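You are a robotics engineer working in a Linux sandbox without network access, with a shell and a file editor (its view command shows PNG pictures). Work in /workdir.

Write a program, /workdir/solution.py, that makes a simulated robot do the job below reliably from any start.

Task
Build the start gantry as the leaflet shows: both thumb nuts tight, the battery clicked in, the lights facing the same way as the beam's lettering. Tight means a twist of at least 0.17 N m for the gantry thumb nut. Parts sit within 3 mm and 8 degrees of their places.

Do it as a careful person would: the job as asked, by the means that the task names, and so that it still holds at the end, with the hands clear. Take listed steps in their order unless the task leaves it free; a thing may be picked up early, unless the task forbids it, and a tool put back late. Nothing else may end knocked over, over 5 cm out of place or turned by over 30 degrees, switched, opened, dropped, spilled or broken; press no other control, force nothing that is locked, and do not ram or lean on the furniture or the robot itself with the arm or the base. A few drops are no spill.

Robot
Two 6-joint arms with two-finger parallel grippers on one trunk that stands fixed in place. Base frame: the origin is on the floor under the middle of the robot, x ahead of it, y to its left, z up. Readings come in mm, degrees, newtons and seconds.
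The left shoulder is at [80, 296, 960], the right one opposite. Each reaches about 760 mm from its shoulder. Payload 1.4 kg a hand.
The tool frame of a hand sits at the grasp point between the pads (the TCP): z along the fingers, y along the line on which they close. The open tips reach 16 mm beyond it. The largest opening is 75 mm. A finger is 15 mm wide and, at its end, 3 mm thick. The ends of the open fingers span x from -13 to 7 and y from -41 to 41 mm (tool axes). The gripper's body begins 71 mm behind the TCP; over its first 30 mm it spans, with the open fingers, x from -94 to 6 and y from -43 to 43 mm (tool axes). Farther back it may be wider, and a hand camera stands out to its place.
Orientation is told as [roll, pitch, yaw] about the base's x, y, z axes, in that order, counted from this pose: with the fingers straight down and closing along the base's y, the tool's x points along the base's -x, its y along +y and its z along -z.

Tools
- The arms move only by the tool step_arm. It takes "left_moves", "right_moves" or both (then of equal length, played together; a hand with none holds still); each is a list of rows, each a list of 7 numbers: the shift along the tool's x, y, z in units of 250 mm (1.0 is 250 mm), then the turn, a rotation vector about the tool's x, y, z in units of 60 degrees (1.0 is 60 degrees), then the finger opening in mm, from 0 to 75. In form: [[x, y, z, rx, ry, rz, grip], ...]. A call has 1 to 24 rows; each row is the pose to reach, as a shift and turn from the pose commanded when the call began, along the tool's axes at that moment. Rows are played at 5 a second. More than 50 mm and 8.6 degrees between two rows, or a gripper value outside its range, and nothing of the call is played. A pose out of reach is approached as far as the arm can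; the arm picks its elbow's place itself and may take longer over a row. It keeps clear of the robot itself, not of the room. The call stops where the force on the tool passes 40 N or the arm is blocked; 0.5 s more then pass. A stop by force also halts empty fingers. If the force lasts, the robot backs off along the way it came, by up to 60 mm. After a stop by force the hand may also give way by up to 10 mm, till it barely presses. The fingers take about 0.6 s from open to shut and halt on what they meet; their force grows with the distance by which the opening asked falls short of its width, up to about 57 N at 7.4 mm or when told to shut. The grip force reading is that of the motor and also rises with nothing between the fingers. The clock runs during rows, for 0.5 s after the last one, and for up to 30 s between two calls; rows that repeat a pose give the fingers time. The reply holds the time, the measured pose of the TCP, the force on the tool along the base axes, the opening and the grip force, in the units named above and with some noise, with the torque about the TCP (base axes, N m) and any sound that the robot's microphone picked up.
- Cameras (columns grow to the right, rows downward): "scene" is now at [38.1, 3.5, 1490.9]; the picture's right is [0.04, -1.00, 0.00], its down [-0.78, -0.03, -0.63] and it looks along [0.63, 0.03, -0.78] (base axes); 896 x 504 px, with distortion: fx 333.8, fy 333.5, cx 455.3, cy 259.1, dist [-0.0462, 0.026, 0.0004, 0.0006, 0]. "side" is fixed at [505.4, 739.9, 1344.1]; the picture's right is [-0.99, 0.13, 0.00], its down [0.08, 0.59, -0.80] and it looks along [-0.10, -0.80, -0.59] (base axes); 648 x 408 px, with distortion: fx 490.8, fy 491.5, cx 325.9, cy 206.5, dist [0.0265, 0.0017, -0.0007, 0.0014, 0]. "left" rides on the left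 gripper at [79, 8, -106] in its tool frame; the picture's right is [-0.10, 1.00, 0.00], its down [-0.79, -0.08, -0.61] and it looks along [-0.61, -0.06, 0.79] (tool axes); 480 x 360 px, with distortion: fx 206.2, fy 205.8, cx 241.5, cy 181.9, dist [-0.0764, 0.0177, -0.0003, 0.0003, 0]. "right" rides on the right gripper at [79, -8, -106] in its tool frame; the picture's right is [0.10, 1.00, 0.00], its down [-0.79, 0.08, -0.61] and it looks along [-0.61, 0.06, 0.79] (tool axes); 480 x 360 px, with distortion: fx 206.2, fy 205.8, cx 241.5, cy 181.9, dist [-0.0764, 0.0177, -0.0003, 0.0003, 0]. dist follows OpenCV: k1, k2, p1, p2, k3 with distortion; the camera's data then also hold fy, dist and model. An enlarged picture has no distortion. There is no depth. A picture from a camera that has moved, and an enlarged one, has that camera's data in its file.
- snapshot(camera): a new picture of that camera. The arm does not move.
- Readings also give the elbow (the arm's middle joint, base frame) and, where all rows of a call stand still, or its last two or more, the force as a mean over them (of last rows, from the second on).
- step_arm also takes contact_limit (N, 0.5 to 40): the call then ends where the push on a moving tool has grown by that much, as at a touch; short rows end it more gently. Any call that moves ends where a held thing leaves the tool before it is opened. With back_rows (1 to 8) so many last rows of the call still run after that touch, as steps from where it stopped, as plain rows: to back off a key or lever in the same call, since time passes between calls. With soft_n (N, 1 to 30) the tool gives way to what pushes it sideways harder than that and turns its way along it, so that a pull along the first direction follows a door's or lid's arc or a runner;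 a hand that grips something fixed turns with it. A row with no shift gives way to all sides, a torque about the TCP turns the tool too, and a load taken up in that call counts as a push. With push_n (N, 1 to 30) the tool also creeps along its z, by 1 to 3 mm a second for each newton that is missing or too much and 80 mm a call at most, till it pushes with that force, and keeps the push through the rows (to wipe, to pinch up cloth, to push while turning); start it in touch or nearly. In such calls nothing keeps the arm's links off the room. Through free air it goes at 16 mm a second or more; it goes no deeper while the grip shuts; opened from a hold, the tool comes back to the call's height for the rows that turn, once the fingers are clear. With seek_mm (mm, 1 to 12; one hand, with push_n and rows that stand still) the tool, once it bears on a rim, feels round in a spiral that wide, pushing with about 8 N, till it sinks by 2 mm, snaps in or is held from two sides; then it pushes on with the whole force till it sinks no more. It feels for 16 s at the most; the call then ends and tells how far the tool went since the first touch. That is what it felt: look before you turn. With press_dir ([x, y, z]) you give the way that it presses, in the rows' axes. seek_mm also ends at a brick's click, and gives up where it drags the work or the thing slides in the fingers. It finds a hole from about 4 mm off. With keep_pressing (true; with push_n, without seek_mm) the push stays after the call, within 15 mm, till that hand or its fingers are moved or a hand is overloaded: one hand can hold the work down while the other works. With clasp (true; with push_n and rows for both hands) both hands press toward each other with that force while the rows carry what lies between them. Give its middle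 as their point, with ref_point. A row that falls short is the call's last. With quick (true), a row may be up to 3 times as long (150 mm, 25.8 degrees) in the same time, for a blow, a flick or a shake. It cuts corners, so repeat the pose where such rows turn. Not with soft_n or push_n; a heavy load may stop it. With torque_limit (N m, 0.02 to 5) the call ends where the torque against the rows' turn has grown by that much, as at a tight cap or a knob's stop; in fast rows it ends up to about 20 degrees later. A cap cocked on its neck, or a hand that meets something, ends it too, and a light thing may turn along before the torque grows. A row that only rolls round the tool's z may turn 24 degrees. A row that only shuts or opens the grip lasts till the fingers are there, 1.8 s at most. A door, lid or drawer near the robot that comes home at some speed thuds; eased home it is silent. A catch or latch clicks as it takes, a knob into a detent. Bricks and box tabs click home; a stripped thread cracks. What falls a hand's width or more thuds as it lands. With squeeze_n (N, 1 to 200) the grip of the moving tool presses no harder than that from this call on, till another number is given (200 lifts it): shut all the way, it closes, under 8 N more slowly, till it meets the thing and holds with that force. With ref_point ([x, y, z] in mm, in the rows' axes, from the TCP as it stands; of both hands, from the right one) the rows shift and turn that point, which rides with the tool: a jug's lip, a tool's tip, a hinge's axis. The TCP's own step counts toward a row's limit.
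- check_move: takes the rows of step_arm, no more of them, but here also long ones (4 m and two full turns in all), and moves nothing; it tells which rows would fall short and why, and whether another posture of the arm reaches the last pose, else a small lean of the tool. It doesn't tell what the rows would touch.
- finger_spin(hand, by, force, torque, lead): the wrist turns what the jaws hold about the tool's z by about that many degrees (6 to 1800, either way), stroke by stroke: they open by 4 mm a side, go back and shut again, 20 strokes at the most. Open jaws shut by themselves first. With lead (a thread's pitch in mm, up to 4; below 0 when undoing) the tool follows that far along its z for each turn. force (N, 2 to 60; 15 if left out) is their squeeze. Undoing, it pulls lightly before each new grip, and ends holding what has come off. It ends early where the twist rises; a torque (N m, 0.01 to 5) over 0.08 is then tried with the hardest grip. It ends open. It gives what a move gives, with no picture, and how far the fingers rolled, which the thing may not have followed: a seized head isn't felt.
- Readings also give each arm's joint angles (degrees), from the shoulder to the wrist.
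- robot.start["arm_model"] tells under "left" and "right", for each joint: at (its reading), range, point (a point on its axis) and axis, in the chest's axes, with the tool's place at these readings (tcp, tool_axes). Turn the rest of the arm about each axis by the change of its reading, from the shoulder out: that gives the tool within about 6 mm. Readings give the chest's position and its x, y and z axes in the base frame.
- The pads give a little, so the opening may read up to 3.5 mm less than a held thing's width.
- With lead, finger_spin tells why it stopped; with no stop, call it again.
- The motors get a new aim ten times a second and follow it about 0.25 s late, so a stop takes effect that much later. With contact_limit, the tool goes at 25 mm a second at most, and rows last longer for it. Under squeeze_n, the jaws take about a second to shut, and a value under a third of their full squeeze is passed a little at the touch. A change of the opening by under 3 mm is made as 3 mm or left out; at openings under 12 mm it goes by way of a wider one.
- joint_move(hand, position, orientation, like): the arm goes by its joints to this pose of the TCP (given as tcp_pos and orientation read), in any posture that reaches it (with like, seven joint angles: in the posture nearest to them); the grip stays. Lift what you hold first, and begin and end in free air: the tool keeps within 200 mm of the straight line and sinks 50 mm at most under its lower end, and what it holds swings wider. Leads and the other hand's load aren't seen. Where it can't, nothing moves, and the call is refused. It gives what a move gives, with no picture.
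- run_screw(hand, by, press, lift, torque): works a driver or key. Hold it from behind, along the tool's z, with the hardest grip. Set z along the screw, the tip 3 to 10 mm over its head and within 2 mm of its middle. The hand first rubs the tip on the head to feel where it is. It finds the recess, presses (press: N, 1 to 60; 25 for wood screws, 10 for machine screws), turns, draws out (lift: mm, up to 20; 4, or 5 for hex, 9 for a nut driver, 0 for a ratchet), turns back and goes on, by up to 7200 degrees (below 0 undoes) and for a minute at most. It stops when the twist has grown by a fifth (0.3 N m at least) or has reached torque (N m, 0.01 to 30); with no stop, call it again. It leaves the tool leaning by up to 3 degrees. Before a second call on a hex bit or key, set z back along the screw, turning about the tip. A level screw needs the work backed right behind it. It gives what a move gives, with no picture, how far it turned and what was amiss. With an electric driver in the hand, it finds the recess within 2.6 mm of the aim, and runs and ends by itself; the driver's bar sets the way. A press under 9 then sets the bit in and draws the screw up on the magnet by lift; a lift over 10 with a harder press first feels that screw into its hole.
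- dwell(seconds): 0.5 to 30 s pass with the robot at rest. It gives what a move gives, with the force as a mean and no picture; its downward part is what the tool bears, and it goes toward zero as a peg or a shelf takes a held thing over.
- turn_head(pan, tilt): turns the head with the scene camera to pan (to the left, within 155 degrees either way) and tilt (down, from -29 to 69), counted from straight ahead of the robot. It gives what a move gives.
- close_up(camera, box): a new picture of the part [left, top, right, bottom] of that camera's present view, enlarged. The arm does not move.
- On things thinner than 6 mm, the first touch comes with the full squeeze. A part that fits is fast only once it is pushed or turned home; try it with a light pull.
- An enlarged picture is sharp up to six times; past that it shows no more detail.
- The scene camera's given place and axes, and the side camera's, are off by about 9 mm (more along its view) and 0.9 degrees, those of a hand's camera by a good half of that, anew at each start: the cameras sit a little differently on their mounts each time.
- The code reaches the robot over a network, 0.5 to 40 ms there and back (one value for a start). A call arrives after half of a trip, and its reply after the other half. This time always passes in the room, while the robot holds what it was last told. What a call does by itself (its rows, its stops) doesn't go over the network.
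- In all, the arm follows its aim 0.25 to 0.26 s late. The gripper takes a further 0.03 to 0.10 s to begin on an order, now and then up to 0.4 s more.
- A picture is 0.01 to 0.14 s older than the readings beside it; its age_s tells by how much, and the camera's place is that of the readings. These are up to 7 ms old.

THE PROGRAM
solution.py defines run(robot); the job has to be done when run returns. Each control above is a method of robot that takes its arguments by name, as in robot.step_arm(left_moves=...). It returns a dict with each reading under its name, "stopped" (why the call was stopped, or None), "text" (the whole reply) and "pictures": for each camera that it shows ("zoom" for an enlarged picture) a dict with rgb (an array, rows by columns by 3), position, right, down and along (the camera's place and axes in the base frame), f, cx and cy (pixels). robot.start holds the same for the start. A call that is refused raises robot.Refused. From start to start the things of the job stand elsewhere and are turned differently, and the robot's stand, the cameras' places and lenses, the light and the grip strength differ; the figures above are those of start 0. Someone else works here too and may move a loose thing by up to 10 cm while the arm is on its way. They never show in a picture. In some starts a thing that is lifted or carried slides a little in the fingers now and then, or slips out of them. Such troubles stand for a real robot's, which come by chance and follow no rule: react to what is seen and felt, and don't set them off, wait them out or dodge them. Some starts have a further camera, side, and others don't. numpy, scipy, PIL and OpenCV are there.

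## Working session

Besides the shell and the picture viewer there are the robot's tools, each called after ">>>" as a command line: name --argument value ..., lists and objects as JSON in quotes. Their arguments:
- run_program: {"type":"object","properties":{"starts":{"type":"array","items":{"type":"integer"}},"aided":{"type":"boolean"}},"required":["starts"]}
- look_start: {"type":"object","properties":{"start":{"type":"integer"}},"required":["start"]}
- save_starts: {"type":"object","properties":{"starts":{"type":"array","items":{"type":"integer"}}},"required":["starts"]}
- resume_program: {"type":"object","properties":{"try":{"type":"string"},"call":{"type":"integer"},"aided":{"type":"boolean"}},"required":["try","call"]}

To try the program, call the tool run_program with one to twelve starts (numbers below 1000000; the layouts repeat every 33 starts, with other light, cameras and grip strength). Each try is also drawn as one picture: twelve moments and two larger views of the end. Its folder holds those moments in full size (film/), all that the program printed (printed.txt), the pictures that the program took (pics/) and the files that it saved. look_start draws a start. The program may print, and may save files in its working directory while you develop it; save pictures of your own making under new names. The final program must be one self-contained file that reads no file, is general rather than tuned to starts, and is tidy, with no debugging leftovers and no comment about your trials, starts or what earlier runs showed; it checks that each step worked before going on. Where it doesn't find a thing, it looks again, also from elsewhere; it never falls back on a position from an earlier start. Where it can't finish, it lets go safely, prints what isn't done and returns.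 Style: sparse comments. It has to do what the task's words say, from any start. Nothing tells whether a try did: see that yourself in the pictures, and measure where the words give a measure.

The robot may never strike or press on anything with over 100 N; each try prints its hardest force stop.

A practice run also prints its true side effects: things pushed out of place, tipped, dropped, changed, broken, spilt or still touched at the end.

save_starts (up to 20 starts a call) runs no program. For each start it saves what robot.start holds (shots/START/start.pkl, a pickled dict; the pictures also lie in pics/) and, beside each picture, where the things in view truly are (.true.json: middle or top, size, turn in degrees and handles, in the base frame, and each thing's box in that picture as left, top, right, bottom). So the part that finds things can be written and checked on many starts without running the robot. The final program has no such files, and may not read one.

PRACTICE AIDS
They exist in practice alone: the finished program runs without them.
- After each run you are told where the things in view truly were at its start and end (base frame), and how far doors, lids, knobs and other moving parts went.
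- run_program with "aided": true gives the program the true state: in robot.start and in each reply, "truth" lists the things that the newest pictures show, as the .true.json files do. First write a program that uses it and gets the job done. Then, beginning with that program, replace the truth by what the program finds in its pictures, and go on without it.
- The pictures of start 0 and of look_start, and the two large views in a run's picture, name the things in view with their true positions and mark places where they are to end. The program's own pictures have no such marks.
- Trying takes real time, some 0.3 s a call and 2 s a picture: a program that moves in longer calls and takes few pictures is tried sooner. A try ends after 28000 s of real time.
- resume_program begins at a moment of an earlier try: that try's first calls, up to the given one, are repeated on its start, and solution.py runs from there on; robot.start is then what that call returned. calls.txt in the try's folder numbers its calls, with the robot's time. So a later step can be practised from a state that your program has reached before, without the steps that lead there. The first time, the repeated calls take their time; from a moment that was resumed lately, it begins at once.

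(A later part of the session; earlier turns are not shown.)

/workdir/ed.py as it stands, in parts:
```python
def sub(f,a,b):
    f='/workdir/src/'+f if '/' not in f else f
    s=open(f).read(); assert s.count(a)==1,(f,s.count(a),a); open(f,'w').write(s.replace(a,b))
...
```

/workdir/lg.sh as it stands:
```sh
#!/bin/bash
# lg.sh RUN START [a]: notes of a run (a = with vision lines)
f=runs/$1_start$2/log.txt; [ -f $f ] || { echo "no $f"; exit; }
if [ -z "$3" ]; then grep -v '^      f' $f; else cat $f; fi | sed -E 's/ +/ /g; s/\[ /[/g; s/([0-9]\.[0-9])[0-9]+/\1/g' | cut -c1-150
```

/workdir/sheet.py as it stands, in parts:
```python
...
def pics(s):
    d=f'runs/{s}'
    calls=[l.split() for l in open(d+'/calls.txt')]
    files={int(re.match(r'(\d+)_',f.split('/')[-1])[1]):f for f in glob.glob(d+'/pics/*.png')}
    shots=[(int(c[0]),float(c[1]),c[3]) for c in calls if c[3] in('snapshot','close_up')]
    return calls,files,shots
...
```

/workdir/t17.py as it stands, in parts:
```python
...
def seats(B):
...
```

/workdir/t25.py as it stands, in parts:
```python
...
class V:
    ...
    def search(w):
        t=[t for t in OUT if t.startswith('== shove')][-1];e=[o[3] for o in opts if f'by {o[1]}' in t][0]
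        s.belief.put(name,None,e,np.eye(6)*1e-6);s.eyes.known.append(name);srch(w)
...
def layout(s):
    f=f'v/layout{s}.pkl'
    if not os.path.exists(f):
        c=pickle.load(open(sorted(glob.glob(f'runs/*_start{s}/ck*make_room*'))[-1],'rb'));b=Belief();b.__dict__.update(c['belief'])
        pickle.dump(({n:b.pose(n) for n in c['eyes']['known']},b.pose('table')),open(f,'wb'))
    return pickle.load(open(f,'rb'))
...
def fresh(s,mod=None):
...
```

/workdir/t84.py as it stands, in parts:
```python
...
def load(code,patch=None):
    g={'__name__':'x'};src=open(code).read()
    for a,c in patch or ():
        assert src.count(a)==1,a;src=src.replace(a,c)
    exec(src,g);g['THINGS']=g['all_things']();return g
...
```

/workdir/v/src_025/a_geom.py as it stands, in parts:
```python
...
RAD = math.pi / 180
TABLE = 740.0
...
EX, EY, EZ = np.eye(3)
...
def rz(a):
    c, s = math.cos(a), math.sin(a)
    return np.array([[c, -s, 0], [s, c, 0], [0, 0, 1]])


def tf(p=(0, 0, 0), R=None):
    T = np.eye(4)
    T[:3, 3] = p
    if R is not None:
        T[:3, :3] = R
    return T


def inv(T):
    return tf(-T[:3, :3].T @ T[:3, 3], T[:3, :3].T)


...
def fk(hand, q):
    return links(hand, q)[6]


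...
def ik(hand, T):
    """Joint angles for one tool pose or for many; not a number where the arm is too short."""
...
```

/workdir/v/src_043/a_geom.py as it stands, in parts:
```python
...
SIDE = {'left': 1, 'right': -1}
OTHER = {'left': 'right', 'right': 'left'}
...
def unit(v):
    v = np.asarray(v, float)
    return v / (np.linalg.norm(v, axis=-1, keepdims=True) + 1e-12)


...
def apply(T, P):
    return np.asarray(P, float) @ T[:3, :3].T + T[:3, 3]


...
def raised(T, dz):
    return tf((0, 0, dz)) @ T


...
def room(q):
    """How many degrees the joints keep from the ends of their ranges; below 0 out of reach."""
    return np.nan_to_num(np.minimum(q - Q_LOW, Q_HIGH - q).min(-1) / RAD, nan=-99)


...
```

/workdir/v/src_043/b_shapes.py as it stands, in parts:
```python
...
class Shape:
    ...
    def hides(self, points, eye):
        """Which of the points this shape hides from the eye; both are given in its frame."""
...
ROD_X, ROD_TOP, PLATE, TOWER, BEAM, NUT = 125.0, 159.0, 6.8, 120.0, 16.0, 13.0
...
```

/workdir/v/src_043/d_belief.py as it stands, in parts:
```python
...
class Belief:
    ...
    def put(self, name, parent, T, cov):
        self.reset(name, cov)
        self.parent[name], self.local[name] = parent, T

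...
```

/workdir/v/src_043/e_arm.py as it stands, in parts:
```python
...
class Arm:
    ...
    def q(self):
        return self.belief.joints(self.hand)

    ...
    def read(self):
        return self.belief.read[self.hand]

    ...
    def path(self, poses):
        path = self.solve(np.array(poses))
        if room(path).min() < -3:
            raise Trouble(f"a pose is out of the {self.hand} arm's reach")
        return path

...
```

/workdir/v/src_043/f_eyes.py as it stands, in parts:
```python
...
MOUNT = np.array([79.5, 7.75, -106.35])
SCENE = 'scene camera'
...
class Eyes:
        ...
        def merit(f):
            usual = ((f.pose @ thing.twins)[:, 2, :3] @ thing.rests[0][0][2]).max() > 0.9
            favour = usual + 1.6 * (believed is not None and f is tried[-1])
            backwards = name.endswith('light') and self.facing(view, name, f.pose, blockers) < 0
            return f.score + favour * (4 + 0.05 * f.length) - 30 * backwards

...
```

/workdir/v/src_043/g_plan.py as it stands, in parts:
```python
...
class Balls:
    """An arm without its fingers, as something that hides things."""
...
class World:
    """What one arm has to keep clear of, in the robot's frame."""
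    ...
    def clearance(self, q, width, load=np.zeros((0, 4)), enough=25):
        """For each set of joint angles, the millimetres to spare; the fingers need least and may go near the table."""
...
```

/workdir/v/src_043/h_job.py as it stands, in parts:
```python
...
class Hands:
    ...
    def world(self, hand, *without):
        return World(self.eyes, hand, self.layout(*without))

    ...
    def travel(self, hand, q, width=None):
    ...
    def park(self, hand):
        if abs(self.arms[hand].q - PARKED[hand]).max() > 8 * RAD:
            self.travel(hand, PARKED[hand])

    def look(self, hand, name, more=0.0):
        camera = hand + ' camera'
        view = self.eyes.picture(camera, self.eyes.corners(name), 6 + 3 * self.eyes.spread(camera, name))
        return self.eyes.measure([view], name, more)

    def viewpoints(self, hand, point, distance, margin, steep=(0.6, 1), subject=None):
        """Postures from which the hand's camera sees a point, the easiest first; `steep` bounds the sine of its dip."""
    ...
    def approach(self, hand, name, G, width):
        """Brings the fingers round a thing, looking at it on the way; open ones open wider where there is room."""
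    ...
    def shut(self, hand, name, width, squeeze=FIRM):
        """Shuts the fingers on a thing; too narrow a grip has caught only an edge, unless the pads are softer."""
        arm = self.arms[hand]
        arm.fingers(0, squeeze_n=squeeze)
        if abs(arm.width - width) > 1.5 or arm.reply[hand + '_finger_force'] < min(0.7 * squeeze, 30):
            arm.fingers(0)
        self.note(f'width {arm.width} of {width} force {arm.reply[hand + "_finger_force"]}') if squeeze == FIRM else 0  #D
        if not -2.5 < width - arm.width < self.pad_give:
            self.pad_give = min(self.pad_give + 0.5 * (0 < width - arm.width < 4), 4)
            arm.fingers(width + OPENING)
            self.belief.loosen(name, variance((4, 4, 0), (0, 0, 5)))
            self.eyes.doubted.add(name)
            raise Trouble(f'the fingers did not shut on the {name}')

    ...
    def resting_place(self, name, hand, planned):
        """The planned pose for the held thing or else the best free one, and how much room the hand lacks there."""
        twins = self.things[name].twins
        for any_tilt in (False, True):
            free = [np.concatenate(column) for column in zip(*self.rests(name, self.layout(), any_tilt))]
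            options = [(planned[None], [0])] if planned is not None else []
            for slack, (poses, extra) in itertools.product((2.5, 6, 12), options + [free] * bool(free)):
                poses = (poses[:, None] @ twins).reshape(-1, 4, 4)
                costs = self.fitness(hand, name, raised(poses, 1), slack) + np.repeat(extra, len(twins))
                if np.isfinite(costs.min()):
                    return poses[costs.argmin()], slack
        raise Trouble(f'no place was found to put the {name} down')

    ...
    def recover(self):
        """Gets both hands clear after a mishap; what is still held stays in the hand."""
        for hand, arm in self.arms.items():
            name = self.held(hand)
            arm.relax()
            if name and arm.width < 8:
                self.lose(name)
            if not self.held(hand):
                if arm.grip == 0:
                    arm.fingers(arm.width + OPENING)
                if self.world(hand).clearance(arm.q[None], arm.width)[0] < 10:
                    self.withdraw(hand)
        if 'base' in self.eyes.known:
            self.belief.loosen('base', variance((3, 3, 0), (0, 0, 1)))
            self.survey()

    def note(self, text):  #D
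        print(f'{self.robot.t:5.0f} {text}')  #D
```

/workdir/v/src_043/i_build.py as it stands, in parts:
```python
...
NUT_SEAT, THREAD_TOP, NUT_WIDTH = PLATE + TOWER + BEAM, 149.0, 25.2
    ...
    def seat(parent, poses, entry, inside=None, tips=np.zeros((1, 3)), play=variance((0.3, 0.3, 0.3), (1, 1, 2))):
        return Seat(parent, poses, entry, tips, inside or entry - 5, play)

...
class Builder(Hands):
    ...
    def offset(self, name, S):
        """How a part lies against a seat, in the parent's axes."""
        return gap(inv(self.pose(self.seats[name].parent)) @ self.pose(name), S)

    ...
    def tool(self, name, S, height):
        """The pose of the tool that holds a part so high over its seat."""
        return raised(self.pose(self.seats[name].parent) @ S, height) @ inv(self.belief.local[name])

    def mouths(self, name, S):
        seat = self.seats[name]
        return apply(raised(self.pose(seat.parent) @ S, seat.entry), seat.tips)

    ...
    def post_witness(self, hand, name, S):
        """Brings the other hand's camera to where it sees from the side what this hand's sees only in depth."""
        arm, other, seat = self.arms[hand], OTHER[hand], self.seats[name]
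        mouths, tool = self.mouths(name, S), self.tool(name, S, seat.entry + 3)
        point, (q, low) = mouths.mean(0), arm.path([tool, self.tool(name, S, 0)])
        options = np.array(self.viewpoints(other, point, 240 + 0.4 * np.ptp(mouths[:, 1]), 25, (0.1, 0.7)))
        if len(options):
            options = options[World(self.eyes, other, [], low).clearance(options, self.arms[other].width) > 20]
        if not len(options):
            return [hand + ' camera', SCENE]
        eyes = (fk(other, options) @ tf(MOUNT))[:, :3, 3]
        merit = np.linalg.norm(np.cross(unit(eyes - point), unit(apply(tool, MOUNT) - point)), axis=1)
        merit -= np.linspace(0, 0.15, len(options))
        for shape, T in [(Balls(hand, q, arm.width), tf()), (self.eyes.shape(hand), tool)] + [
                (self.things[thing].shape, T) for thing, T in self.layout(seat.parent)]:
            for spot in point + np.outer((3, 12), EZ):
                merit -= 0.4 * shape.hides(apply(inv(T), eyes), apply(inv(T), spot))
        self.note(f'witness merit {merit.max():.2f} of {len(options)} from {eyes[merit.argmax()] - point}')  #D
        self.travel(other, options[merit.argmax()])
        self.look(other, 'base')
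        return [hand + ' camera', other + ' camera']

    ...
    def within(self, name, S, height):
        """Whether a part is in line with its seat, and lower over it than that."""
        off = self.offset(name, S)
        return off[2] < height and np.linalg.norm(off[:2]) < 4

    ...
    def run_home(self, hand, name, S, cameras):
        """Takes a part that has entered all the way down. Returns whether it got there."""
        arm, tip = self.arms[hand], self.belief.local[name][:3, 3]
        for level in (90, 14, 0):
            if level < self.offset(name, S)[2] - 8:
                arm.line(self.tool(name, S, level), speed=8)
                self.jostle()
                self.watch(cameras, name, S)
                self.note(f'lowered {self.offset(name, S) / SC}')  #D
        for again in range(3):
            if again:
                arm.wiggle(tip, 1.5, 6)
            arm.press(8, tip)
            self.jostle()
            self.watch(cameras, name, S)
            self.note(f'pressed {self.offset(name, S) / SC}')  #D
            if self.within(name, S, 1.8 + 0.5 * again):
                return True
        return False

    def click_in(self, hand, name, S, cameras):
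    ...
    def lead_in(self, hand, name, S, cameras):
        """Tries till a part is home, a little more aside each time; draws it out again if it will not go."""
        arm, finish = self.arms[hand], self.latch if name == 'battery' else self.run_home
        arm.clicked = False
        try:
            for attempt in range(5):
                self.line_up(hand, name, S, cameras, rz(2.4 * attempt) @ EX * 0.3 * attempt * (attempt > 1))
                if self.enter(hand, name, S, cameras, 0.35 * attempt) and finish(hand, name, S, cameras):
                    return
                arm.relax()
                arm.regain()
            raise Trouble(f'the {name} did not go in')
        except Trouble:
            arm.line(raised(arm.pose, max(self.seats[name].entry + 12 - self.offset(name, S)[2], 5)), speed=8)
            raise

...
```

```bash
cd /workdir; sed -n '/^class World/,$p' src/g_plan.py | head -290; grep -n "def pursue" -A16 src/f_eyes.py; grep -n "def put" -A12 src/d_belief.py; grep -n "def hand_over" -A12 src/d_belief.py
```

```text
class World:
    """What one arm has to keep clear of, in the robot's frame."""

    def __init__(self, eyes, hand, layout, other_q=None):
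        belief, other = eyes.belief, eyes.arms[OTHER[hand]]
        self.hand, self.back = hand, inv(belief.pose('robot'))
        self.table = self.back @ belief.pose('table')
        self.other = [np.concatenate([a[:FINGER_BALLS:3], a[FINGER_BALLS:]])
                      for a in arm_balls(other.hand, other.q if other_q is None else other_q, other.width)]
        self.things = []
        for name, T in layout:
            shape, T = eyes.shape(name), self.back @ T
            corners = apply(T, shape.corners)
            self.things.append((corners.min(0), corners.max(0), 5 * (name == 'leaflet'),
                                [(T @ B, half) for B, half in shape.blocks]))

    def clearance(self, q, width, load=np.zeros((0, 4)), enough=25):
        """For each set of joint angles, the millimetres to spare; the fingers need least and may go near the table."""
        P, radii = arm_balls(self.hand, q, width, load)
        radii = radii + np.r_[[0] * FINGER_BALLS, [4] * (len(radii) - FINGER_BALLS - len(LIMBS) - len(load)),
                              [0] * len(load), [8] * len(LIMBS)]
        x, y, z = np.moveaxis((P - self.table[:3, 3]) @ self.table[:3, :3], -1, 0)
        z = z - radii
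        z[:, :FINGER_BALLS] = np.minimum(5 * z[:, :FINGER_BALLS] - 6, z[:, :FINGER_BALLS] + 6)
        spare = np.minimum(np.minimum(np.minimum(-x, y) - radii - 5, z), enough).ravel()
        P, radii = P.reshape(-1, 3), np.tile(radii, len(q))
        x, y, z, span = *P.T, radii + enough
        robot = [((-300, -400, 0), (150, 400, 1600), 8, ROBOT_BLOCKS)]
        for lo, hi, margin, blocks in self.things + robot:
            near = np.nonzero((z - span < hi[2]) & (x - span < hi[0]) & (x + span > lo[0]) & (y - span < hi[1])
                              & (y + span > lo[1]))[0]
            for T, half in blocks if len(near) else ():
                spare[near] = np.minimum(spare[near], block_distance(P[near], T, half) - radii[near] - margin)
        Q, sizes = self.other
        near = np.nonzero((y - span < Q[:, 1].max() + 70) & (y + span > Q[:, 1].min() - 70))[0]
        if len(near):
            spare[near] = np.minimum(spare[near], (cdist(P[near], Q) - sizes).min(1) - radii[near] - 20)
        return spare.reshape(len(q), -1).min(1)

    def cost(self, poses, width, rise=30, firm=False, rough=False, slack=0):
        """What it costs to shut the fingers at each pose, to back out of it and to rise from it; infinite if it can't.

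        In a firm pose the wrist can bear a hard push down. A rough answer goes by the joints alone."""
        poses = self.back @ poses
        cost, left = np.zeros(len(poses)), np.nonzero(poses[:, 2, 2] < 0.3)[0]
        moves = [(0, 0), (40, 0), (0, rise), (20, 0), (0, rise / 3), (0, rise * 2 / 3)]
        joints, spare, angles = np.full(len(poses), 99.0), np.full(len(poses), 12.0), []
        for back, up in moves[:1 if rough else 6 if rise > 50 else 4]:
            angles.append(np.zeros((len(poses), 6)))
            angles[-1][left] = ik(self.hand, backed_off(raised(poses[left], up), back))
            joints[left] = np.minimum(joints[left], room(angles[-1][left]) - 5 * rough + min(slack, 3))
            left = left[joints[left] > 2.5]
        if firm:
            cost[left] = wrist_lever(self.hand, angles[0][left]) / (60 + 6 * slack)
            left = left[cost[left] < 1]
        for q, opening in [(q, width) for q in angles] + [(angles[0], max(width - OPENING, 1))] if not rough else ():
            if len(left):
                spare[left] = np.minimum(spare[left], self.clearance(q[left], opening, enough=12) + slack)
                left = left[spare[left] > 0.8]
        total = np.full(len(poses), np.inf)
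        cost[left] += 6 / (0.5 + reserve(np.array(angles)[:, left]).min(0))
        total[left] = cost[left] + 5 / (joints[left] - 1) + 3 / spare[left] + 0.5 * (1 + poses[left, 2, 2])
        return total

    def route(self, start, end, width, load=np.zeros((0, 4))):
        """Joint angles to pass on a clear way between two postures; a narrow way only where there is no wide one."""
        for margin in (20, 11, 5):
            path = self.explore(start, end, width, load, margin)
            if path:
                return path
        raise Trouble(f'no clear way was found for the {self.hand} arm')

    def explore(self, start, end, width, load, margin):
        ends = self.clearance(np.array([start, end]), width, load)
        places = fk(self.hand, np.array([start, end]))[:, :3, 3]

        def shortfall(q):
            away = cdist(fk(self.hand, q)[:, :3, 3], places) + 60 * cdist(q, [start, end])
            needed = (ends - 1.5 - 0.1 * abs(ends) + 0.007 * margin * away).min(1)
            return np.minimum(needed, margin) - self.clearance(q, width, load)

        def length(a, b):
            return abs(b - a) @ JOINT_ARMS

        def clear(a, b):
            return shortfall(np.linspace(a, b, 3 + int(length(a, b) / 22))[1:]).max() <= 0

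        def exits(q):
            T = fk(self.hand, q)
            vias = ik(self.hand, np.array([raised(backed_off(T, back), up) for back, up in EXITS]))
            return [[q]] + [[q, via] for via in vias[room(vias) > 0] if clear(q, via)]

        def shortened(path):
            k = next((k for k in range(len(path) - 1, 1, -1) if clear(path[0], path[k])), 1)
            return path[k:k + 1] + (shortened(path[k:]) if k + 1 < len(path) else [])

        if clear(start, end):
            return [end]
        trees = [exits(start), exits(end)]
        for a, b in sorted(itertools.product(*trees), key=lambda pair: len(pair[0]) + len(pair[1]))[1:]:
            if clear(a[-1], b[-1]):
                return a[1:] + b[::-1]
        random = np.random.default_rng(margin)
        for spread in np.geomspace(0.12, 0.9, 14):
            share = random.uniform(-0.1, 1.1, (40, 1)).clip(0, 1)
            vias = start + share * (end - start) + spread * (random.normal(size=(40, 6)) * (0.5, 0.5, 0.6, 1, 0.7, 0.8)
                                                             - (0, 0.5, 0.3, -0.6, 0, 0))
            vias = vias[room(vias) > 1]
            vias = vias[shortfall(vias) <= -2] if len(vias) else vias
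            for via in sorted(vias, key=lambda via: length(start, via) + length(via, end))[:10]:
                joined = []
                for tree in trees:
                    nearest = sorted(tree[1:], key=lambda path: length(path[-1], via))[:2]
                    path = next((path for path in tree[:1] + nearest if clear(path[-1], via)), None)
                    if path:
                        joined.append(path)
                        tree.append(path + [via])
                if len(joined) == 2:
                    return shortened(joined[0] + [via] + joined[1][::-1])
        return None


EXITS = ((0, 50), (50, 0), (40, 40), (0, 110))
JOINT_ARMS = np.array([450, 450, 400, 250, 170, 110.0])


# ---------------------------------------------------------------- grasps

OPENING = 14
ANGLES = [quarter + angle for quarter in range(0, 360, 90) for angle in (0, 15, 30, 38, 45, 52, 60, 75)]
TIPS = np.array([(6.5, 0, 16), (-4.65, 0, 16), (-16.9, 0, 2.4)])
PAD = np.array([(x, 0, z) for z in np.arange(-13, 16, 2.0) for x in np.arange(-29.5, 6, 2.0)
                if x > np.interp(z, FINGER[::-1, 0], FINGER[::-1, 1])])


class Grasps:
    """The ways to pinch a thing: the tool's pose in its frame, the width between the fingers, and a cost."""

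    def __init__(self, thing):
        found = []
        for axis, low, high, points in thing.pinches:
            width, flat = high[axis] - low[axis] + 2, [k for k in range(3) if k != axis]
            low, high = np.array(low)[flat], np.array(high)[flat]

            def area(G):
                on = apply(G, PAD)[:, flat]
                return 4 * np.clip(np.minimum(on - low, high - on).min(1) / 2 + 0.5, 0, 1).sum()

            signs = (1,) if thing.twins[:, axis, axis].min() < -0.99 else (1, -1)
            for sign, angle in itertools.product(signs, ANGLES):
                y, z = sign * np.eye(3)[axis], -np.eye(3)[flat[1]]
                R = np.c_[np.cross(y, z), y, z] @ ry(angle * RAD)
                poses = [backed_off(tf(point, R), depth) @ tf((max(0, 2.5 - 0.3 * depth), 0, 0))
                         for point in points for depth in (11, 7, 2, -5)]
                if not points:
                    tips = (TIPS @ R.T)[:, 2]
                    height = 3.3 - tips.min() if R[2, 2] < 0.1 else high[1] - 3.3 - tips.max()
                    poses = [max((tf((x, 0, height), R) for x in range(-14, 15)),
                                 key=lambda G: area(G) - G[:3, 2] @ G[:3, 3])]
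                for G in poses:
                    if area(G) >= 45 + 15 * bool(points) and self.spare(thing.shape, G, width) >= -0.5:
                        spare = min(self.spare(thing.shape, backed_off(G, by), width + OPENING) for by in (0, 15, 30))
                        found += [(G, width, 90 / min(area(G), 320) + max(5.5 - spare, 0))] * bool(spare >= 2)
        self.poses, self.widths, self.costs = (np.array(a) for a in zip(*found))

    @staticmethod
    def spare(shape, G, opening):
        """How far the hand keeps from a thing."""
        balls = hand_balls(round(opening))
        P, radii = apply(G, balls[:, :3]), balls[:, 3] + 4 * (np.arange(len(balls)) >= FINGER_BALLS)
        return min((block_distance(P, T, half) - radii).min() for T, half in shape.blocks)

    def table(self, world, poses, only=None, **needs):
        """The cost of each grasp on the thing at each of these poses."""
        cost = np.full((len(poses), len(self.poses)), np.inf)
        for width in np.unique(self.widths):
            which = np.nonzero((self.widths == width) & (True if only is None else only))[0]
            tools = (np.array(poses)[:, None] @ self.poses[which]).reshape(-1, 4, 4)
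            cost[:, which] = world.cost(tools, width + OPENING, **needs).reshape(len(poses), -1)
        return cost

    def shun(self, G, cost):
        """Makes the grasps that are turned like this one dearer."""
        self.costs = self.costs + cost * ((self.poses[:, :3, :3] * G[:3, :3]).sum((1, 2)) > 2.85)

    def above_table(self, T):
        """Which grasps keep the hand above the table."""
        balls = hand_balls(40)
        tools, radii = T @ self.poses, balls[:, 3] + 3.5 * (np.arange(len(balls)) >= FINGER_BALLS)
        return (tools[:, 2, :3] @ balls[:, :3].T + tools[:, 2, 3:] - radii).min(1) > TABLE + 1.3


def on_beam(T):
    return T[2, 3] > TABLE + TOWER


def plan(worlds, thing, grasps, start, goals, needs, rests, now=None):
    """The first move that leads to a goal: hand, grasp, the twin that it takes, and where to put the thing down first.

    `rests` gives the poses in which it may be put down, by tilt. With the worlds as they are `now`, a first move is
    made in those, and has to end on the table."""
    twins = start @ thing.twins
    picks = {hand: grasps.table(world, twins) + grasps.costs for hand, world in (now or worlds).items()}
    first = np.array([picks[hand].min(0) for hand in worlds])
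    last = np.array([grasps.table(world, goals, **needs).min(0) for world in worlds.values()])
    if not (np.isfinite(first).any() and np.isfinite(last).any()):
        return None

    def move(cost, stop):
        h, g = np.unravel_index(cost.argmin(), cost.shape)
        hand = list(worlds)[h]
        return Move(hand, g, thing.twins[picks[hand][:, g].argmin()], stop, cost.min())

    best = move(first + last + (np.inf if now else 0), None)
    if best.cost < first.min() + last.min() + REGRASP:
        return best
    stops, extra, costs = [], [], []
    for poses, tippy in rests():
        twins = poses[:, None] @ thing.twins
        rough = [[grasps.table(world, twins[:, k], only=grasps.above_table(twins[0, k]), rough=True)
                  for k in range(len(thing.twins))] for world in worlds.values()]
        stops, extra, costs = stops + list(poses), extra + list(tippy), costs + [np.min(rough, axis=1)]
    if not stops:
        return best if np.isfinite(best.cost) else None
    costs, extra, checked = np.concatenate(costs, axis=1), np.array(extra) + REGRASP, set()
    barred = np.array([np.inf if now and on_beam(T) else 0 for T in stops])
    for _ in range(250):
        onward = last
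        for _ in range(3):
            then = (costs + (onward + grasps.costs)[:, None]).min((0, 2)) + extra
            onward = np.minimum(last, (costs + then[:, None]).min(1))
        total = costs + first[:, None] + (then + barred)[:, None]
        if total.min() >= best.cost:
            break
        chain = [total.min((0, 2)).argmin()]
        for _ in range(3):
            h, g = np.unravel_index((costs[:, chain[-1]] + onward + grasps.costs).argmin(), last.shape)
            chain += [(costs[h, :, g] + then).argmin()] * int(onward[h, g] < last[h, g])
        if checked.issuperset(chain):
            return move(total[:, chain[0]], stops[chain[0]])
        for k in set(chain) - checked:
            costs[:, k] = [grasps.table(world, stops[k] @ thing.twins).min(0) for world in worlds.values()]
        checked.update(chain)
        globals().get('DBG', []).append((round(total.min(), 1), chain))  #D
    return best if np.isfinite(best.cost) else None


REGRASP = 2.0
Move = collections.namedtuple('Move', 'hand grasp twin stop cost')
231:    def pursue(self, views, name, cov, about=(0, 0, 0)):
232-        """Measures a thing, and where it isn't as believed, allows for a move of that covariance."""
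233-        found = self.measure(views, name)
234-        if found is False:
235-            before = self.belief.copy()
236-            self.belief.loosen(name, cov, about)
237-            found = self.measure(views, name, 0.03)
238-            if not found:
239-                self.belief.restore(before)
240-        return found
241-
242-    def gone(self, view, name):
243-        """Whether a picture shows the thing's place, without the thing."""
244-        shape, T = self.shape(name), self.belief.pose(name)
245-        view.pose, centre = self.belief.pose(view.camera), apply(T, shape.centre)
246-        blockers = self.blockers(view, name, centre, shape.reach + 10)
247-        uv, area, _ = probes(view, shape, T)
32:    def put(self, name, parent, T, cov):
33-        self.reset(name, cov)
34-        self.parent[name], self.local[name] = parent, T
35-
36-    def copy(self):
37-        return copy.deepcopy((self.cov, self.local, self.errors))
38-
39-    def restore(self, saved):
40-        cov, local, self.errors = copy.deepcopy(saved)
41-        self.cov = np.pad(cov, (0, len(self.cov) - len(cov)))
42-        self.local.update(local)
43-
44-    def loosen(self, name, cov, about=(0, 0, 0)):
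141:    def hand_over(self, name, parent):
142-        """From now on the thing rides with this parent."""
143-        T, A = self.between(parent, name)
144-        F = np.eye(len(self.cov))
145-        F[self.slot[name]] = A
146-        self.cov = F @ self.cov @ F.T
147-        self.parent[name], self.local[name] = parent, T
148-
149-    def relabel(self, name, symmetry):
150-        """Names a thing's pose by another of the poses that look the same."""
151-        at, M = self.slot[name], lever(self.local[name][:3, :3] @ symmetry[:3, 3])
152-        self.cov[at] = M @ self.cov[at]
153-        self.cov[:, at] = self.cov[:, at] @ M.T
```

```bash
cd /workdir; ./lg.sh 042 256 | grep -n -A24 '== .*nut 2' | sed -n 1,34p; cat t25.py | head -90
```

```text
88: 603 [519] == nut 2: left cost 2.7 tilt 30 stop None
89- 615 [531] width 24.4 of 25.2 force 59.9
90- 625 [538] witness merit 0.5 of 7 from [-131.1 -182.1 71.4]
91- 635 [557] aligned 2 [-0.2 -0.1 13.5 0.0 -0.4 0.4] way [0.0 -0.0] sd [0.1 0.1 0.1 0.2 0.2 0.6 ]
92- 636 [558] sunk [0.5 0.8 2.5 0.8 -1.3 0.4]
93- 636 [562] seen [0.5 0.1 2.8 0.7 -1.2 0.5]
94- 636 [562] felt [0.2 -0.1 2.6 0.7 -1.2 0.5]
95- 638 [567] pressed [0.4 0.4 1.1 0.0 -0.5 0.4]
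96- 643 [575] seated ['left camera', 'right camera'] [0.4 0.2 1.2 -0.7 0.4 -0.0] [0.]
97: 643 [575] == screw nut 2 right stroke 241.7
98- 665 [591] SAYS stopped in row 3 (right hand): the torque grew by the amount asked; the commanded pose is []
99- 666 [592] stroke off [-0.4 0.2 -0.2 0.1 0.6 -136.8] lag -0.1 m -0.0
100- 668 [596] nut [-0.0 0.1 6.3] base [375.8 37.4] 90.0
101- 672 [599] width 24.4 of 25.2 force 60.2
102- 679 [605] twists [0. 0.0 0.0 0.0 0.0 0.0 0.0] turned 13.2
103- 691 [609] stroke off [0.2 0.3 -2.3 -0.2 0.1 0.2] lag 1.2 m 0.0
104- 700 [614] nut [0.0 0.1 6. ] base [376.9 36.3] 89.8
105- 714 [618] stroke off [-1.1 2.0 -2.5 0.1 0.1 0.6] lag 1.4 m 0.0
106- 723 [623] nut [0.0 0.0 5.1] base [376.8 36.6] 89.8
107- 738 [628] stroke off [-1.0 1.8 -2.1 0.1 -0.1 0.3] lag 1.0 m 0.0
108- 747 [633] nut [0. -0.0 4.7 ] base [376.9 36.4] 89.8
109- 762 [638] stroke off [-1.4 2.1 -2.7 0.0 -0.0 0.5] lag 1.2 m 0.0
110- 770 [643] nut [-0.0 -0.0 4.0] base [377.0 36.5] 89.8
111- 785 [648] stroke off [-1.4 2.3 -1.1 -0.0 0.0 0.4] lag 1.0 m 0.1
112- 794 [653] nut [-0.0 -0.1 3.5 ] base [376.9 36.5] 89.8
113- 809 [658] stroke off [-1.3 2.3 -1.8 0.0 0.0 0.7 ] lag 1.3 m 0.0
114- 818 [663] nut [-0.0 -0.1 2.4] base [376.7 36.7] 89.8
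115- 832 [668] stroke off [-1.0 2.1 -1.1 0.2 -0.1 0.4] lag 1.2 m 0.1
116- 841 [673] nut [-0.1 -0.2 1.9] base [376.7 36.4] 89.8
117- 856 [677] stroke off [-1.0 2.3 -1.2 0.2 -0.2 0.5] lag 1.2 m 0.1
118- 864 [682] nut [-0.1 -0.2 1.2 ] base [376.6 36.6 ] 89.8
119- 878 [686] stroke off [-1.1 2.6 -2.3 0.0 0.0 0.6] lag 1.3 m 0.0
120- 887 [691] nut [-0.1 -0.2 0.6] base [376.5 36.7] 89.8
121- 893 [694] SAYS stopped in row 11 (right hand): the torque grew by the amount asked; the commanded pose is []
"""offline kinematic run of the whole job: t25.py START[:mod].. ; mod = seed for random tumbling/moving of parts"""
from dev import *
import traceback,io,contextlib
OUT=[]
Hands.note=lambda s,t:OUT.append(t) if t.startswith(('==','TROUBLE','leaving','site','FAKE')) else None
Eyes.trace=lambda *a:None
def fake_play(orders,**o):
    for arm,(c,_) in orders.items():
        arm.belief.read[arm.hand]=np.array(c[-1]);arm.width=max(arm.grip,getattr(arm,'hw',0));arm.aim=fk(arm.hand,np.array(c[-1]));arm.robot.t+=.2*len(c)+.5
import dev;dev.play=fake_play
class V:
    def __init__(s,c): s.camera=c
Eyes.picture=lambda s,c,*a:V(c);Eyes.measure=lambda *a,**k:True
Hands.review=lambda *a:None;Hands.recognise=lambda *a:True
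Arm.settle=lambda s,T,*a,**k:(s.line(T),True)[1]
Arm.sink=lambda *a:0;Arm.wiggle=lambda *a:0
Arm.regain=lambda s:None
def _press(s,*a): s.clicked=True
Arm.press=_press
def shut(s,hand,name,width,squeeze=0):
    a=s.arms[hand];a.hw=width;a.fingers(0);a.reply={hand+'_contact_force':0}
Hands.shut=shut
_f=Arm.fingers
def fingers(s,w,**k):
    if w>0: s.hw=0
    _f(s,w)
Arm.fingers=fingers
def enter(s,hand,name,S,c,l): s.arms[hand].line(s.tool(name,S,6*(name=='battery')));return True
Builder.enter=enter;Builder.run_home=lambda *a:True
def screw(s,name):
    hand=max(SIDE,key=lambda h:len(s.stroke(h,name)[0]));tools,path=s.stroke(hand,name);s.note(f'== screw {hand} {7.8*len(path):.0f}')
    if len(path)<6: raise Trouble('no stroke')
    s.park(OTHER[hand]);s.approach(hand,name,inv(s.pose(name))@tools[2],NUT_WIDTH+OPENING);s.withdraw(hand)
    s.placed[name]=tf(np.r_[s.placed[name][:2,3],NUT_SEAT]);s.sits(name,[hand+' camera'])
Builder.screw=screw
_sh,_shs=Hands.shove,Hands.shoves
def shove(s,name,*k):
    opts=list(_shs(s,name));srch=s.search
    def search(w):
        t=[t for t in OUT if t.startswith('== shove')][-1];e=[o[3] for o in opts if f'by {o[1]}' in t][0]
        s.belief.put(name,None,e,np.eye(6)*1e-6);s.eyes.known.append(name);srch(w)
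    s.search=search
    try: return _sh(s,name,*k)
    finally: del s.search
Hands.shove=shove
_sb=Builder.set_base_down
def sb(s,holds): _sb(s,holds)
Arm.strain=lambda *a,**k:np.zeros(6)
_cmd=Arm.commands
Arm.commands=lambda s,p,f=0:_cmd(s,p)
START=pickle.load(open('shots/0/start.pkl','rb'))
class R: start=START;Refused=KeyError;t=0
def layout(s):
    f=f'v/layout{s}.pkl'
    if not os.path.exists(f):
        c=pickle.load(open(sorted(glob.glob(f'runs/*_start{s}/ck*make_room*'))[-1],'rb'));b=Belief();b.__dict__.update(c['belief'])
        pickle.dump(({n:b.pose(n) for n in c['eyes']['known']},b.pose('table')),open(f,'wb'))
    return pickle.load(open(f,'rb'))
BASE=Builder(R())
def fresh(s,mod=None):
    j=copy.copy(BASE);j.robot=R();j.belief=Belief();j.arms={h:Arm(j.robot,j.belief,h) for h in SIDE};j.eyes=Eyes(j.robot,j.belief,j.arms,j.things)
    j.seats,j.placed,j.done,j.site=all_seats(),{},set(),None;j.attempts=collections.Counter();j.stuck=collections.Counter();j.fast=set();j.misses=collections.Counter();j.shoved=collections.Counter();j.grasps={n:copy.copy(g) for n,g in BASE.grasps.items()}
    for h in SIDE: j.belief.errors[h]*=0;j.belief.read[h]=PARKED[h].copy()
    j.belief.put(SCENE,'robot',tf((40,0,1490)),np.eye(6)*1e-6)
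    th,table=layout(s);j.belief.put('table',None,table,np.eye(6)*1e-6)
    for n,T in th.items(): j.belief.put(n,None,T,np.eye(6)*1e-6);j.eyes.known.append(n)
    if mod is not None:
        rng=np.random.default_rng(mod*100+s)
        for n in j.seats:
            if n not in th or rng.random()<.35:
                t=j.things[n]
                for _ in range(200):
                    Rr=t.rests[rng.integers(len(t.rests))][0] if n.endswith(('light','flag')) else t.rests[0][0]
                    p=(j.pose(n)[:2,3] if n in th else np.array([450,0]))+rng.uniform(-70,70,2)
                    T=resting(t.shape,rz(rng.uniform(0,7) if n!='beam' else heading(j.pose(n))+rng.normal()*.2)@Rr,p)
                    if j.elbow_room(n,T[None],j.layout(n))[0]>12: break
                j.belief.put(n,None,T,np.eye(6)*1e-6);n in j.eyes.known or j.eyes.known.append(n)
    return j
def short(t):
    import re
    t=re.sub(r'(\d)\.\d+',r'\1',t.replace('== ','').replace(' light','').replace('stop None','').replace('cost ','').replace('left','L').replace('right','R').replace('tilt ','t').replace('blocking ','b').replace('False','0').replace('True','1'));return re.sub(r'\.? +',' ',t).strip()
if __name__=='__main__':
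  verbose='-v' in sys.argv
  for a in [a for a in sys.argv[1:] if a!='-v']:
    s,*m=map(int,a.split(':'));j=fresh(s,*m);OUT.clear();t0=time.time();res='ok'
    _p=Builder.persist
    try:
        j.persist(j.make_room)
        for n in j.seats: j.persist(j.step,n)
        for h in SIDE: j.park(h)
```

```bash
cd /workdir; python3 sheet.py 044_start292 640 700 8 '' v/m3.png; python3 - <<'E'
import sheet,json
c,f,s=sheet.pics('044_start292');f=dict(enumerate(f[k] for k in sorted(f)))
import numpy as np
for k in range(236,347):
    j=json.load(open(f[k].replace('.png','.json')))
    if j['position'][2]<1400 and j['f']>700: print(k,s[k-1][1],j['position'],round(j['f']))
E
```

```text
40
237 619.4 [379.5, 55.0, 1006.0] 1044
239 637.8 [355.2, 61.5, 1051.0] 1149
242 641.0 [305.3, 207.3, 896.7] 1075
244 643.5 [319.8, 230.0, 831.0] 1212
248 654.3 [410.7, 463.0, 969.7] 1056
250 656.9 [424.3, 429.7, 910.4] 1209
251 658.4 [430.4, 415.4, 892.7] 1109
252 665.2 [428.0, 413.5, 915.7] 1060
253 678.7 [399.9, -130.3, 1072.1] 1127
255 680.8 [405.2, -127.6, 1057.8] 1200
259 686.8 [405.0, -128.9, 1053.3] 1181
263 688.1 [404.7, -129.0, 1052.7] 1181
267 694.6 [405.5, -129.4, 1041.7] 1181
271 696.3 [405.3, -129.1, 1040.9] 1181
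275 702.9 [405.0, -129.6, 1040.9] 1181
279 709.3 [405.4, -129.4, 1040.7] 1162
283 713.3 [404.2, -127.2, 1046.3] 1144
287 718.3 [404.0, -126.1, 1050.1] 1144
291 719.7 [404.1, -127.2, 1049.8] 1144
295 726.1 [405.0, -128.9, 1041.1] 1144
299 729.5 [405.5, -127.4, 1042.6] 1109
303 735.5 [410.7, -123.5, 1043.4] 1109
307 741.4 [411.2, -123.5, 1045.8] 1111
311 747.3 [411.3, -123.5, 1045.7] 1111
315 759.3 [411.6, -124.3, 1040.9] 1111
319 762.6 [404.8, -125.5, 1044.8] 1109
323 764.0 [404.9, -125.8, 1045.2] 1109
327 770.5 [404.8, -127.2, 1041.7] 1109
331 773.8 [405.3, -125.7, 1043.1] 1109
335 779.8 [406.5, -123.3, 1046.6] 1109
339 782.0 [406.4, -123.5, 1046.4] 1111
343 788.5 [407.0, -125.3, 1040.8] 1111
```

View /workdir/v/m3.png

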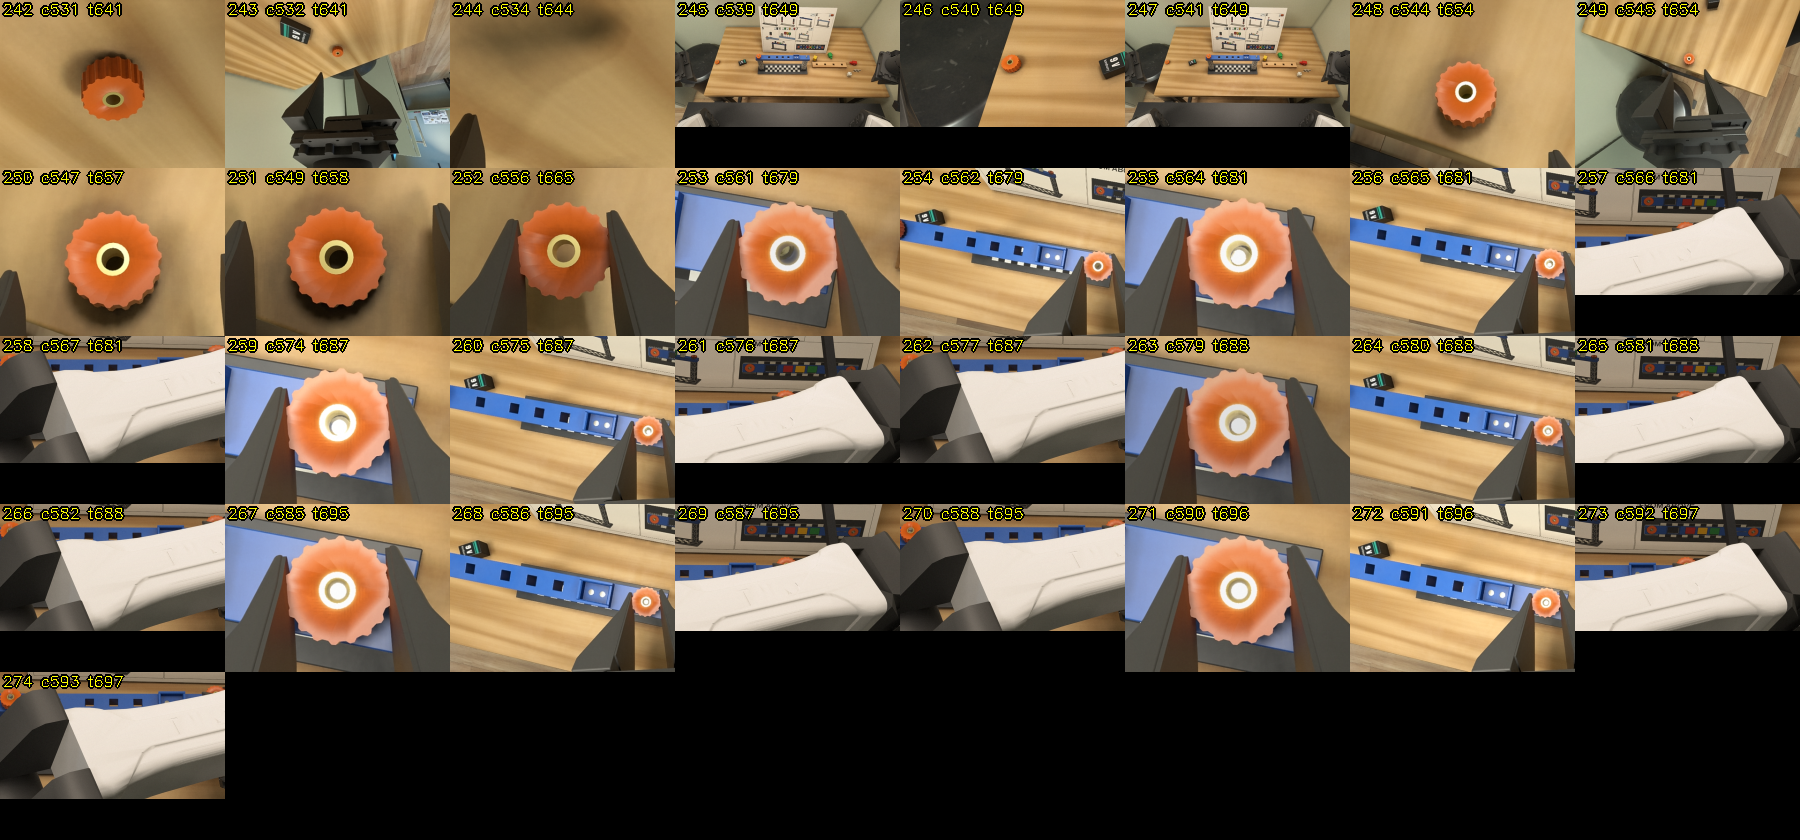

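```bash
cd /workdir; cat > t92.py <<'E'
import glob,re,collections
C=collections.Counter();W=collections.Counter()
for f in sorted(glob.glob('runs/03[4-9]_start*/log.txt')+glob.glob('runs/04*_start*/log.txt')):
    L=[l for l in open(f) if not l.startswith('      f')]
    cur=None
    for l in L+['== end']:
        if '==' in l:
            if cur and cur[0] and any('sunk' in x for x in cur[1]):
                k=cur[0];n=sum('sunk' in x for x in cur[1]);w=any('witness merit' in x for x in cur[1]);C[k,w,n]+=1
                if n>=3 and k=='nut': print(f,w);print(''.join('    '+re.sub(r' +',' ',x)[:100].rstrip()+'\n' for x in cur[1] if re.search('seen|press|TROUBLE|seated',x)))
            m=re.search(r'== (?:\w+ )?(nut|tower|beam|battery|light|flag)',l)
            cur=(m and m[1],[])
        elif cur: cur[1].append(l)
print(sorted(C.items()))
E
python3 t92.py | cut -c1-900 | tail -40; sed -n '/def post_witness/,/def line_up/p' src/i_build.py | grep -n '#D'
cat > t93.py <<'E'
from t25 import *
j=fresh(28)
B=tf((386,9,TABLE),rz(90*RAD));I=np.eye(6)*1e-6
j.belief.put('base',None,B,I)
j.belief.put('tower 1','base',tf((125,0,PLATE)),I);j.belief.put('tower 2','base',tf((-125,0,PLATE)),I);j.belief.put('beam','base',tf((0,0,PLATE+TOWER)),I);j.belief.put('nut 1','base',tf((125,0,NUT_SEAT)),I)
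import sheet,json
c,f,s=sheet.pics('044_start292');f=dict(enumerate(f[k] for k in sorted(f)));d=json.load(open(f[268].replace('.png','.json')))
d2=json.load(open(f[267].replace('.png','.json')));print(d2)
# tool: camera straight above the nut, fingers pointing to +x
S=tf((-125,0,THREAD_TOP));N=B@S
best=[]
for tw in j.things['nut 2'].twins:
  for G in j.grasps['nut 2'].poses:
    T=N@tw@G;cam=apply(T,MOUNT)
    if np.linalg.norm(cam[:2]-N[:2,3])<14 and T[0,2]>0.3 and abs(T[1,2])<0.3 and room(ik('left',T))>2: best.append((T,tw@G))
print(len(best))
for T,G in best[:2]:
    j.belief.read['left']=ik('left',raised(T,30));j.belief.put('nut 2','left',inv(G),I);j.arms['left'].width=25;j.arms['right'].width=40
    arm=j.arms['left'];tool=j.tool('nut 2',S,13);q,low=arm.path([tool,j.tool('nut 2',S,0)]);point=j.mouths('nut 2',S).mean(0)
    for dist in (240,320,400):
        o=np.array(j.viewpoints('right',point,dist,25,(0.1,0.7)));n=len(o)
        if n: o=o[World(j.eyes,'right',[],low).clearance(o,40)>20]
        if len(o):
            eyes=(fk('right',o)@tf(MOUNT))[:,:3,3];merit=np.linalg.norm(np.cross(unit(eyes-point),unit(apply(tool,MOUNT)-point)),axis=1)
            for shape,T2 in [(Balls('left',q,25),tf()),(j.eyes.shape('left'),tool)]+[(j.things[t].shape,X) for t,X in j.layout('base')]:
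                for spot in point+np.outer((3,12),EZ): merit-=0.4*shape.hides(apply(inv(T2),eyes),apply(inv(T2),spot))
            print(dist,n,len(o),merit.max().round(2),(eyes[merit.argmax()]-point).round())
        else: print(dist,n,0)
E
OMP_NUM_THREADS=1 bash -c 'python3 build.py exp/e11.py; python3 t93.py; python3 build.py final'
```

```text
runs/038_start168/log.txt True
     458 [483] seen [ 0.14 -0.28 10.96 2.85 -0.46 -1.61]
     477 [517] seen [-0.1 -0.15 11.17 1.57 -0.56 -0.09]
     488 [535] seen [-0.62 -0.43 11.51 0.69 -0.54 0.28]
     519 [582] seen [ 0.6 -0.82 13.12 1.09 3.41 0.99]
     549 [628] seen [-0.58 0.9 12.75 0.68 5.05 0.6 ]
     552 [631] TROUBLE the nut 1 did not go in
     584 [676] seen [-0.34 -1.22 0.8 0.82 0.07 -1.18]
     585 [681] pressed [-0.56 -1.15 0.78 0.82 -1.17 -5.09]
     590 [689] seated ['left camera', 'right camera'] [ 0.21 0.05 0.59 -0.17 -1.43 0.54]

[(('battery', False, 1), 1), (('battery', True, 1), 37), (('battery', True, 2), 10), (('battery', True, 3), 6), (('beam', True, 1), 52), (('beam', True, 10), 1), (('flag', False, 1), 14), (('flag', False, 3), 1), (('flag', True, 1), 38), (('flag', True, 2), 1), (('light', False, 1), 23), (('light', False, 5), 2), (('light', True, 1), 131), (('light', True, 2), 3), (('nut', False, 1), 3), (('nut', True, 1), 96), (('nut', True, 2), 4), (('nut', True, 6), 1), (('tower', True, 1), 102), (('tower', True, 2), 2), (('tower', True, 5), 3), (('tower', True, 6), 1), (('tower', True, 10), 3)]
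18:        self.note(f'witness merit {merit.max():.2f} of {len(options)} from {eyes[merit.argmax()] - point}')  #D
3166 lines
{'position': [405.5, -129.4, 1041.7], 'right': [0.1712, -0.9713, -0.1649], 'down': [-0.9824, -0.181, 0.0464], 'along': [-0.075, 0.1541, -0.9852], 'f': 1181.3, 'cx': 242.9, 'cy': 288.4, 'age_s': 0.029}
1
240 0 0
320 1 1 0.55 [ -54. -304.   83.]
400 1 1 0.13 [-230. -304.  121.]
3054 lines
```

```bash
cd /workdir; cat > p1.py <<'E'
from ed import *
s=open('src/i_build.py').read()
a=s.index("        options = np.array(self.viewpoints(other, point, 240");b=s.index("    def line_up")
s=s[:a]+'''        for distance, least in ((240, -np.inf), (320, 0.3)):
            options = np.array(self.viewpoints(other, point, distance + 0.4 * np.ptp(mouths[:, 1]), 25, (0.1, 0.7)))
            if len(options):
                options = options[World(self.eyes, other, [], low).clearance(options, self.arms[other].width) > 20]
            if not len(options):
                continue
            eyes = (fk(other, options) @ tf(MOUNT))[:, :3, 3]
            merit = np.linalg.norm(np.cross(unit(eyes - point), unit(apply(tool, MOUNT) - point)), axis=1)
            merit -= np.linspace(0, 0.15, len(options))
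            for shape, T in [(Balls(hand, q, arm.width), tf()), (self.eyes.shape(hand), tool)] + [
                    (self.things[thing].shape, T) for thing, T in self.layout(seat.parent)]:
                for spot in point + np.outer((3, 12), EZ):
                    merit -= 0.4 * shape.hides(apply(inv(T), eyes), apply(inv(T), spot))
            self.note(f'witness merit {merit.max():.2f} of {len(options)} from {eyes[merit.argmax()] - point} {distance}')  #D
            if merit.max() > least:
                self.travel(other, options[merit.argmax()])
                self.look(other, 'base')
                return [hand + ' camera', other + ' camera']
        return [hand + ' camera', SCENE]

'''+s[b:]
open('src/i_build.py','w').write(s)
sub('i_build.py','''            if self.within(name, S, 1.8 + 0.5 * again):
                return True
        return False
''','''            if self.within(name, S, 1.8 + 0.5 * again):
                return True
        return name.startswith('nut')  # once on its rod, a nut drops to the thread by itself
''')
sub('i_build.py','''        arm.clicked = False
        try:
            for attempt in range(5):''','''        arm.clicked = False
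        leeway = 4 if name.startswith('nut') and SCENE in cameras else 0.35  # from above, its height is hard to judge
        try:
            for attempt in range(5):''')
sub('i_build.py',"cameras, 0.35 * attempt) and finish","cameras, leeway * attempt) and finish")
sub('i_build.py',"max(self.seats[name].entry + 12 - self.offset(name, S)[2], 5)","max(self.seats[name].entry + 18 - self.offset(name, S)[2], 5)")
sub('h_job.py','''        for any_tilt in (False, True):
''','''        for any_tilt, lift in ((False, 0), (True, 0), (True, 6), (True, 14)):
''')
sub('h_job.py',"poses = (poses[:, None] @ twins).reshape(-1, 4, 4)\n                costs = self.fitness","poses = raised((poses[:, None] @ twins).reshape(-1, 4, 4), lift)\n                costs = self.fitness")
sub('h_job.py','''        arm = self.arms[hand]
        self.park(OTHER[hand])
        self.approach(hand, name, inv(T) @ tool, 1)
''','''        arm = self.arms[hand]
        for each in SIDE:
            self.park(each)
        self.approach(hand, name, inv(T) @ tool, 1)
''')
sub('h_job.py',"if self.world(hand).clearance(arm.q[None], arm.width)[0] < 10:","if min(self.world(hand).clearance(arm.q[None], width)[0] for width in (1, arm.width)) < 10:")
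E
python3 p1.py; diff -r v/src_043 src | grep -c '^>' ; python3 build.py exp/e11.py; ./lg.sh 042 251 | grep -B7 -A6 'fell short' | cut -c1-200 | head -50; grep -h "out of reach" runs/04*_start*/log.txt | head -3 | cut -c1-400; grep -n "def raised" -A5 src/a_geom.py
```

```text
28
3171 lines
 542 [445] SAYS stopped in row 13 (left hand): the torque grew by the amount asked; the commanded pose is []
 543 [446] stroke off [2.2 2.2 -0.4 -0.1 -0.6 157.9] lag 0.4 m 0.0
 547 [450] nut [-0.3 0.1 0.9] base [386.3 -69.6] 91.8
 550 [452] width 24.6 of 25.2 force 49.7
 565 [466] twists [0. 0.2 0.2 0.2 0.2 0.3 0.3 0.3 0.3 0.3 0.3 0.3 0.3 0.3 0.3] turned 18.3
 569 [471] seated ['left camera'] [0.0 0.1 0.3 -0.2 -0.5 -0.1] [0.]
 569 [472] == nut 2: right cost 2.4 tilt 0 stop None
 581 [480] TROUBLE a move fell short
 585 [485] == nut 2: right cost 2.7 tilt 30 stop None
 595 [495] TROUBLE a move fell short
 598 [500] == nut 2: right cost 2.7 tilt 30 stop None
 614 [511] width 24.5 of 25.2 force 49.6
 620 [517] witness merit 0.9 of 23 from [-112.9 200.8 59.2]
 630 [531] aligned 1 [-0. -0.5 13.9 0.5 0.9 -0.2] way [0.1 -0.0] sd [0.2 0.4 0.2 0.3 0.3 0.5]
 632 [532] sunk [0.1 1.2 2.7 2.4 0.8 -0.2]
 632 [536] seen [-0.5 0.5 2.6 2.3 0.9 -0.2 ]
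94:def raised(T, dz):
95-    return tf((0, 0, dz)) @ T
96-
97-
98-def backed_off(T, distance):
99-    return T @ tf((0, 0, -distance))
```

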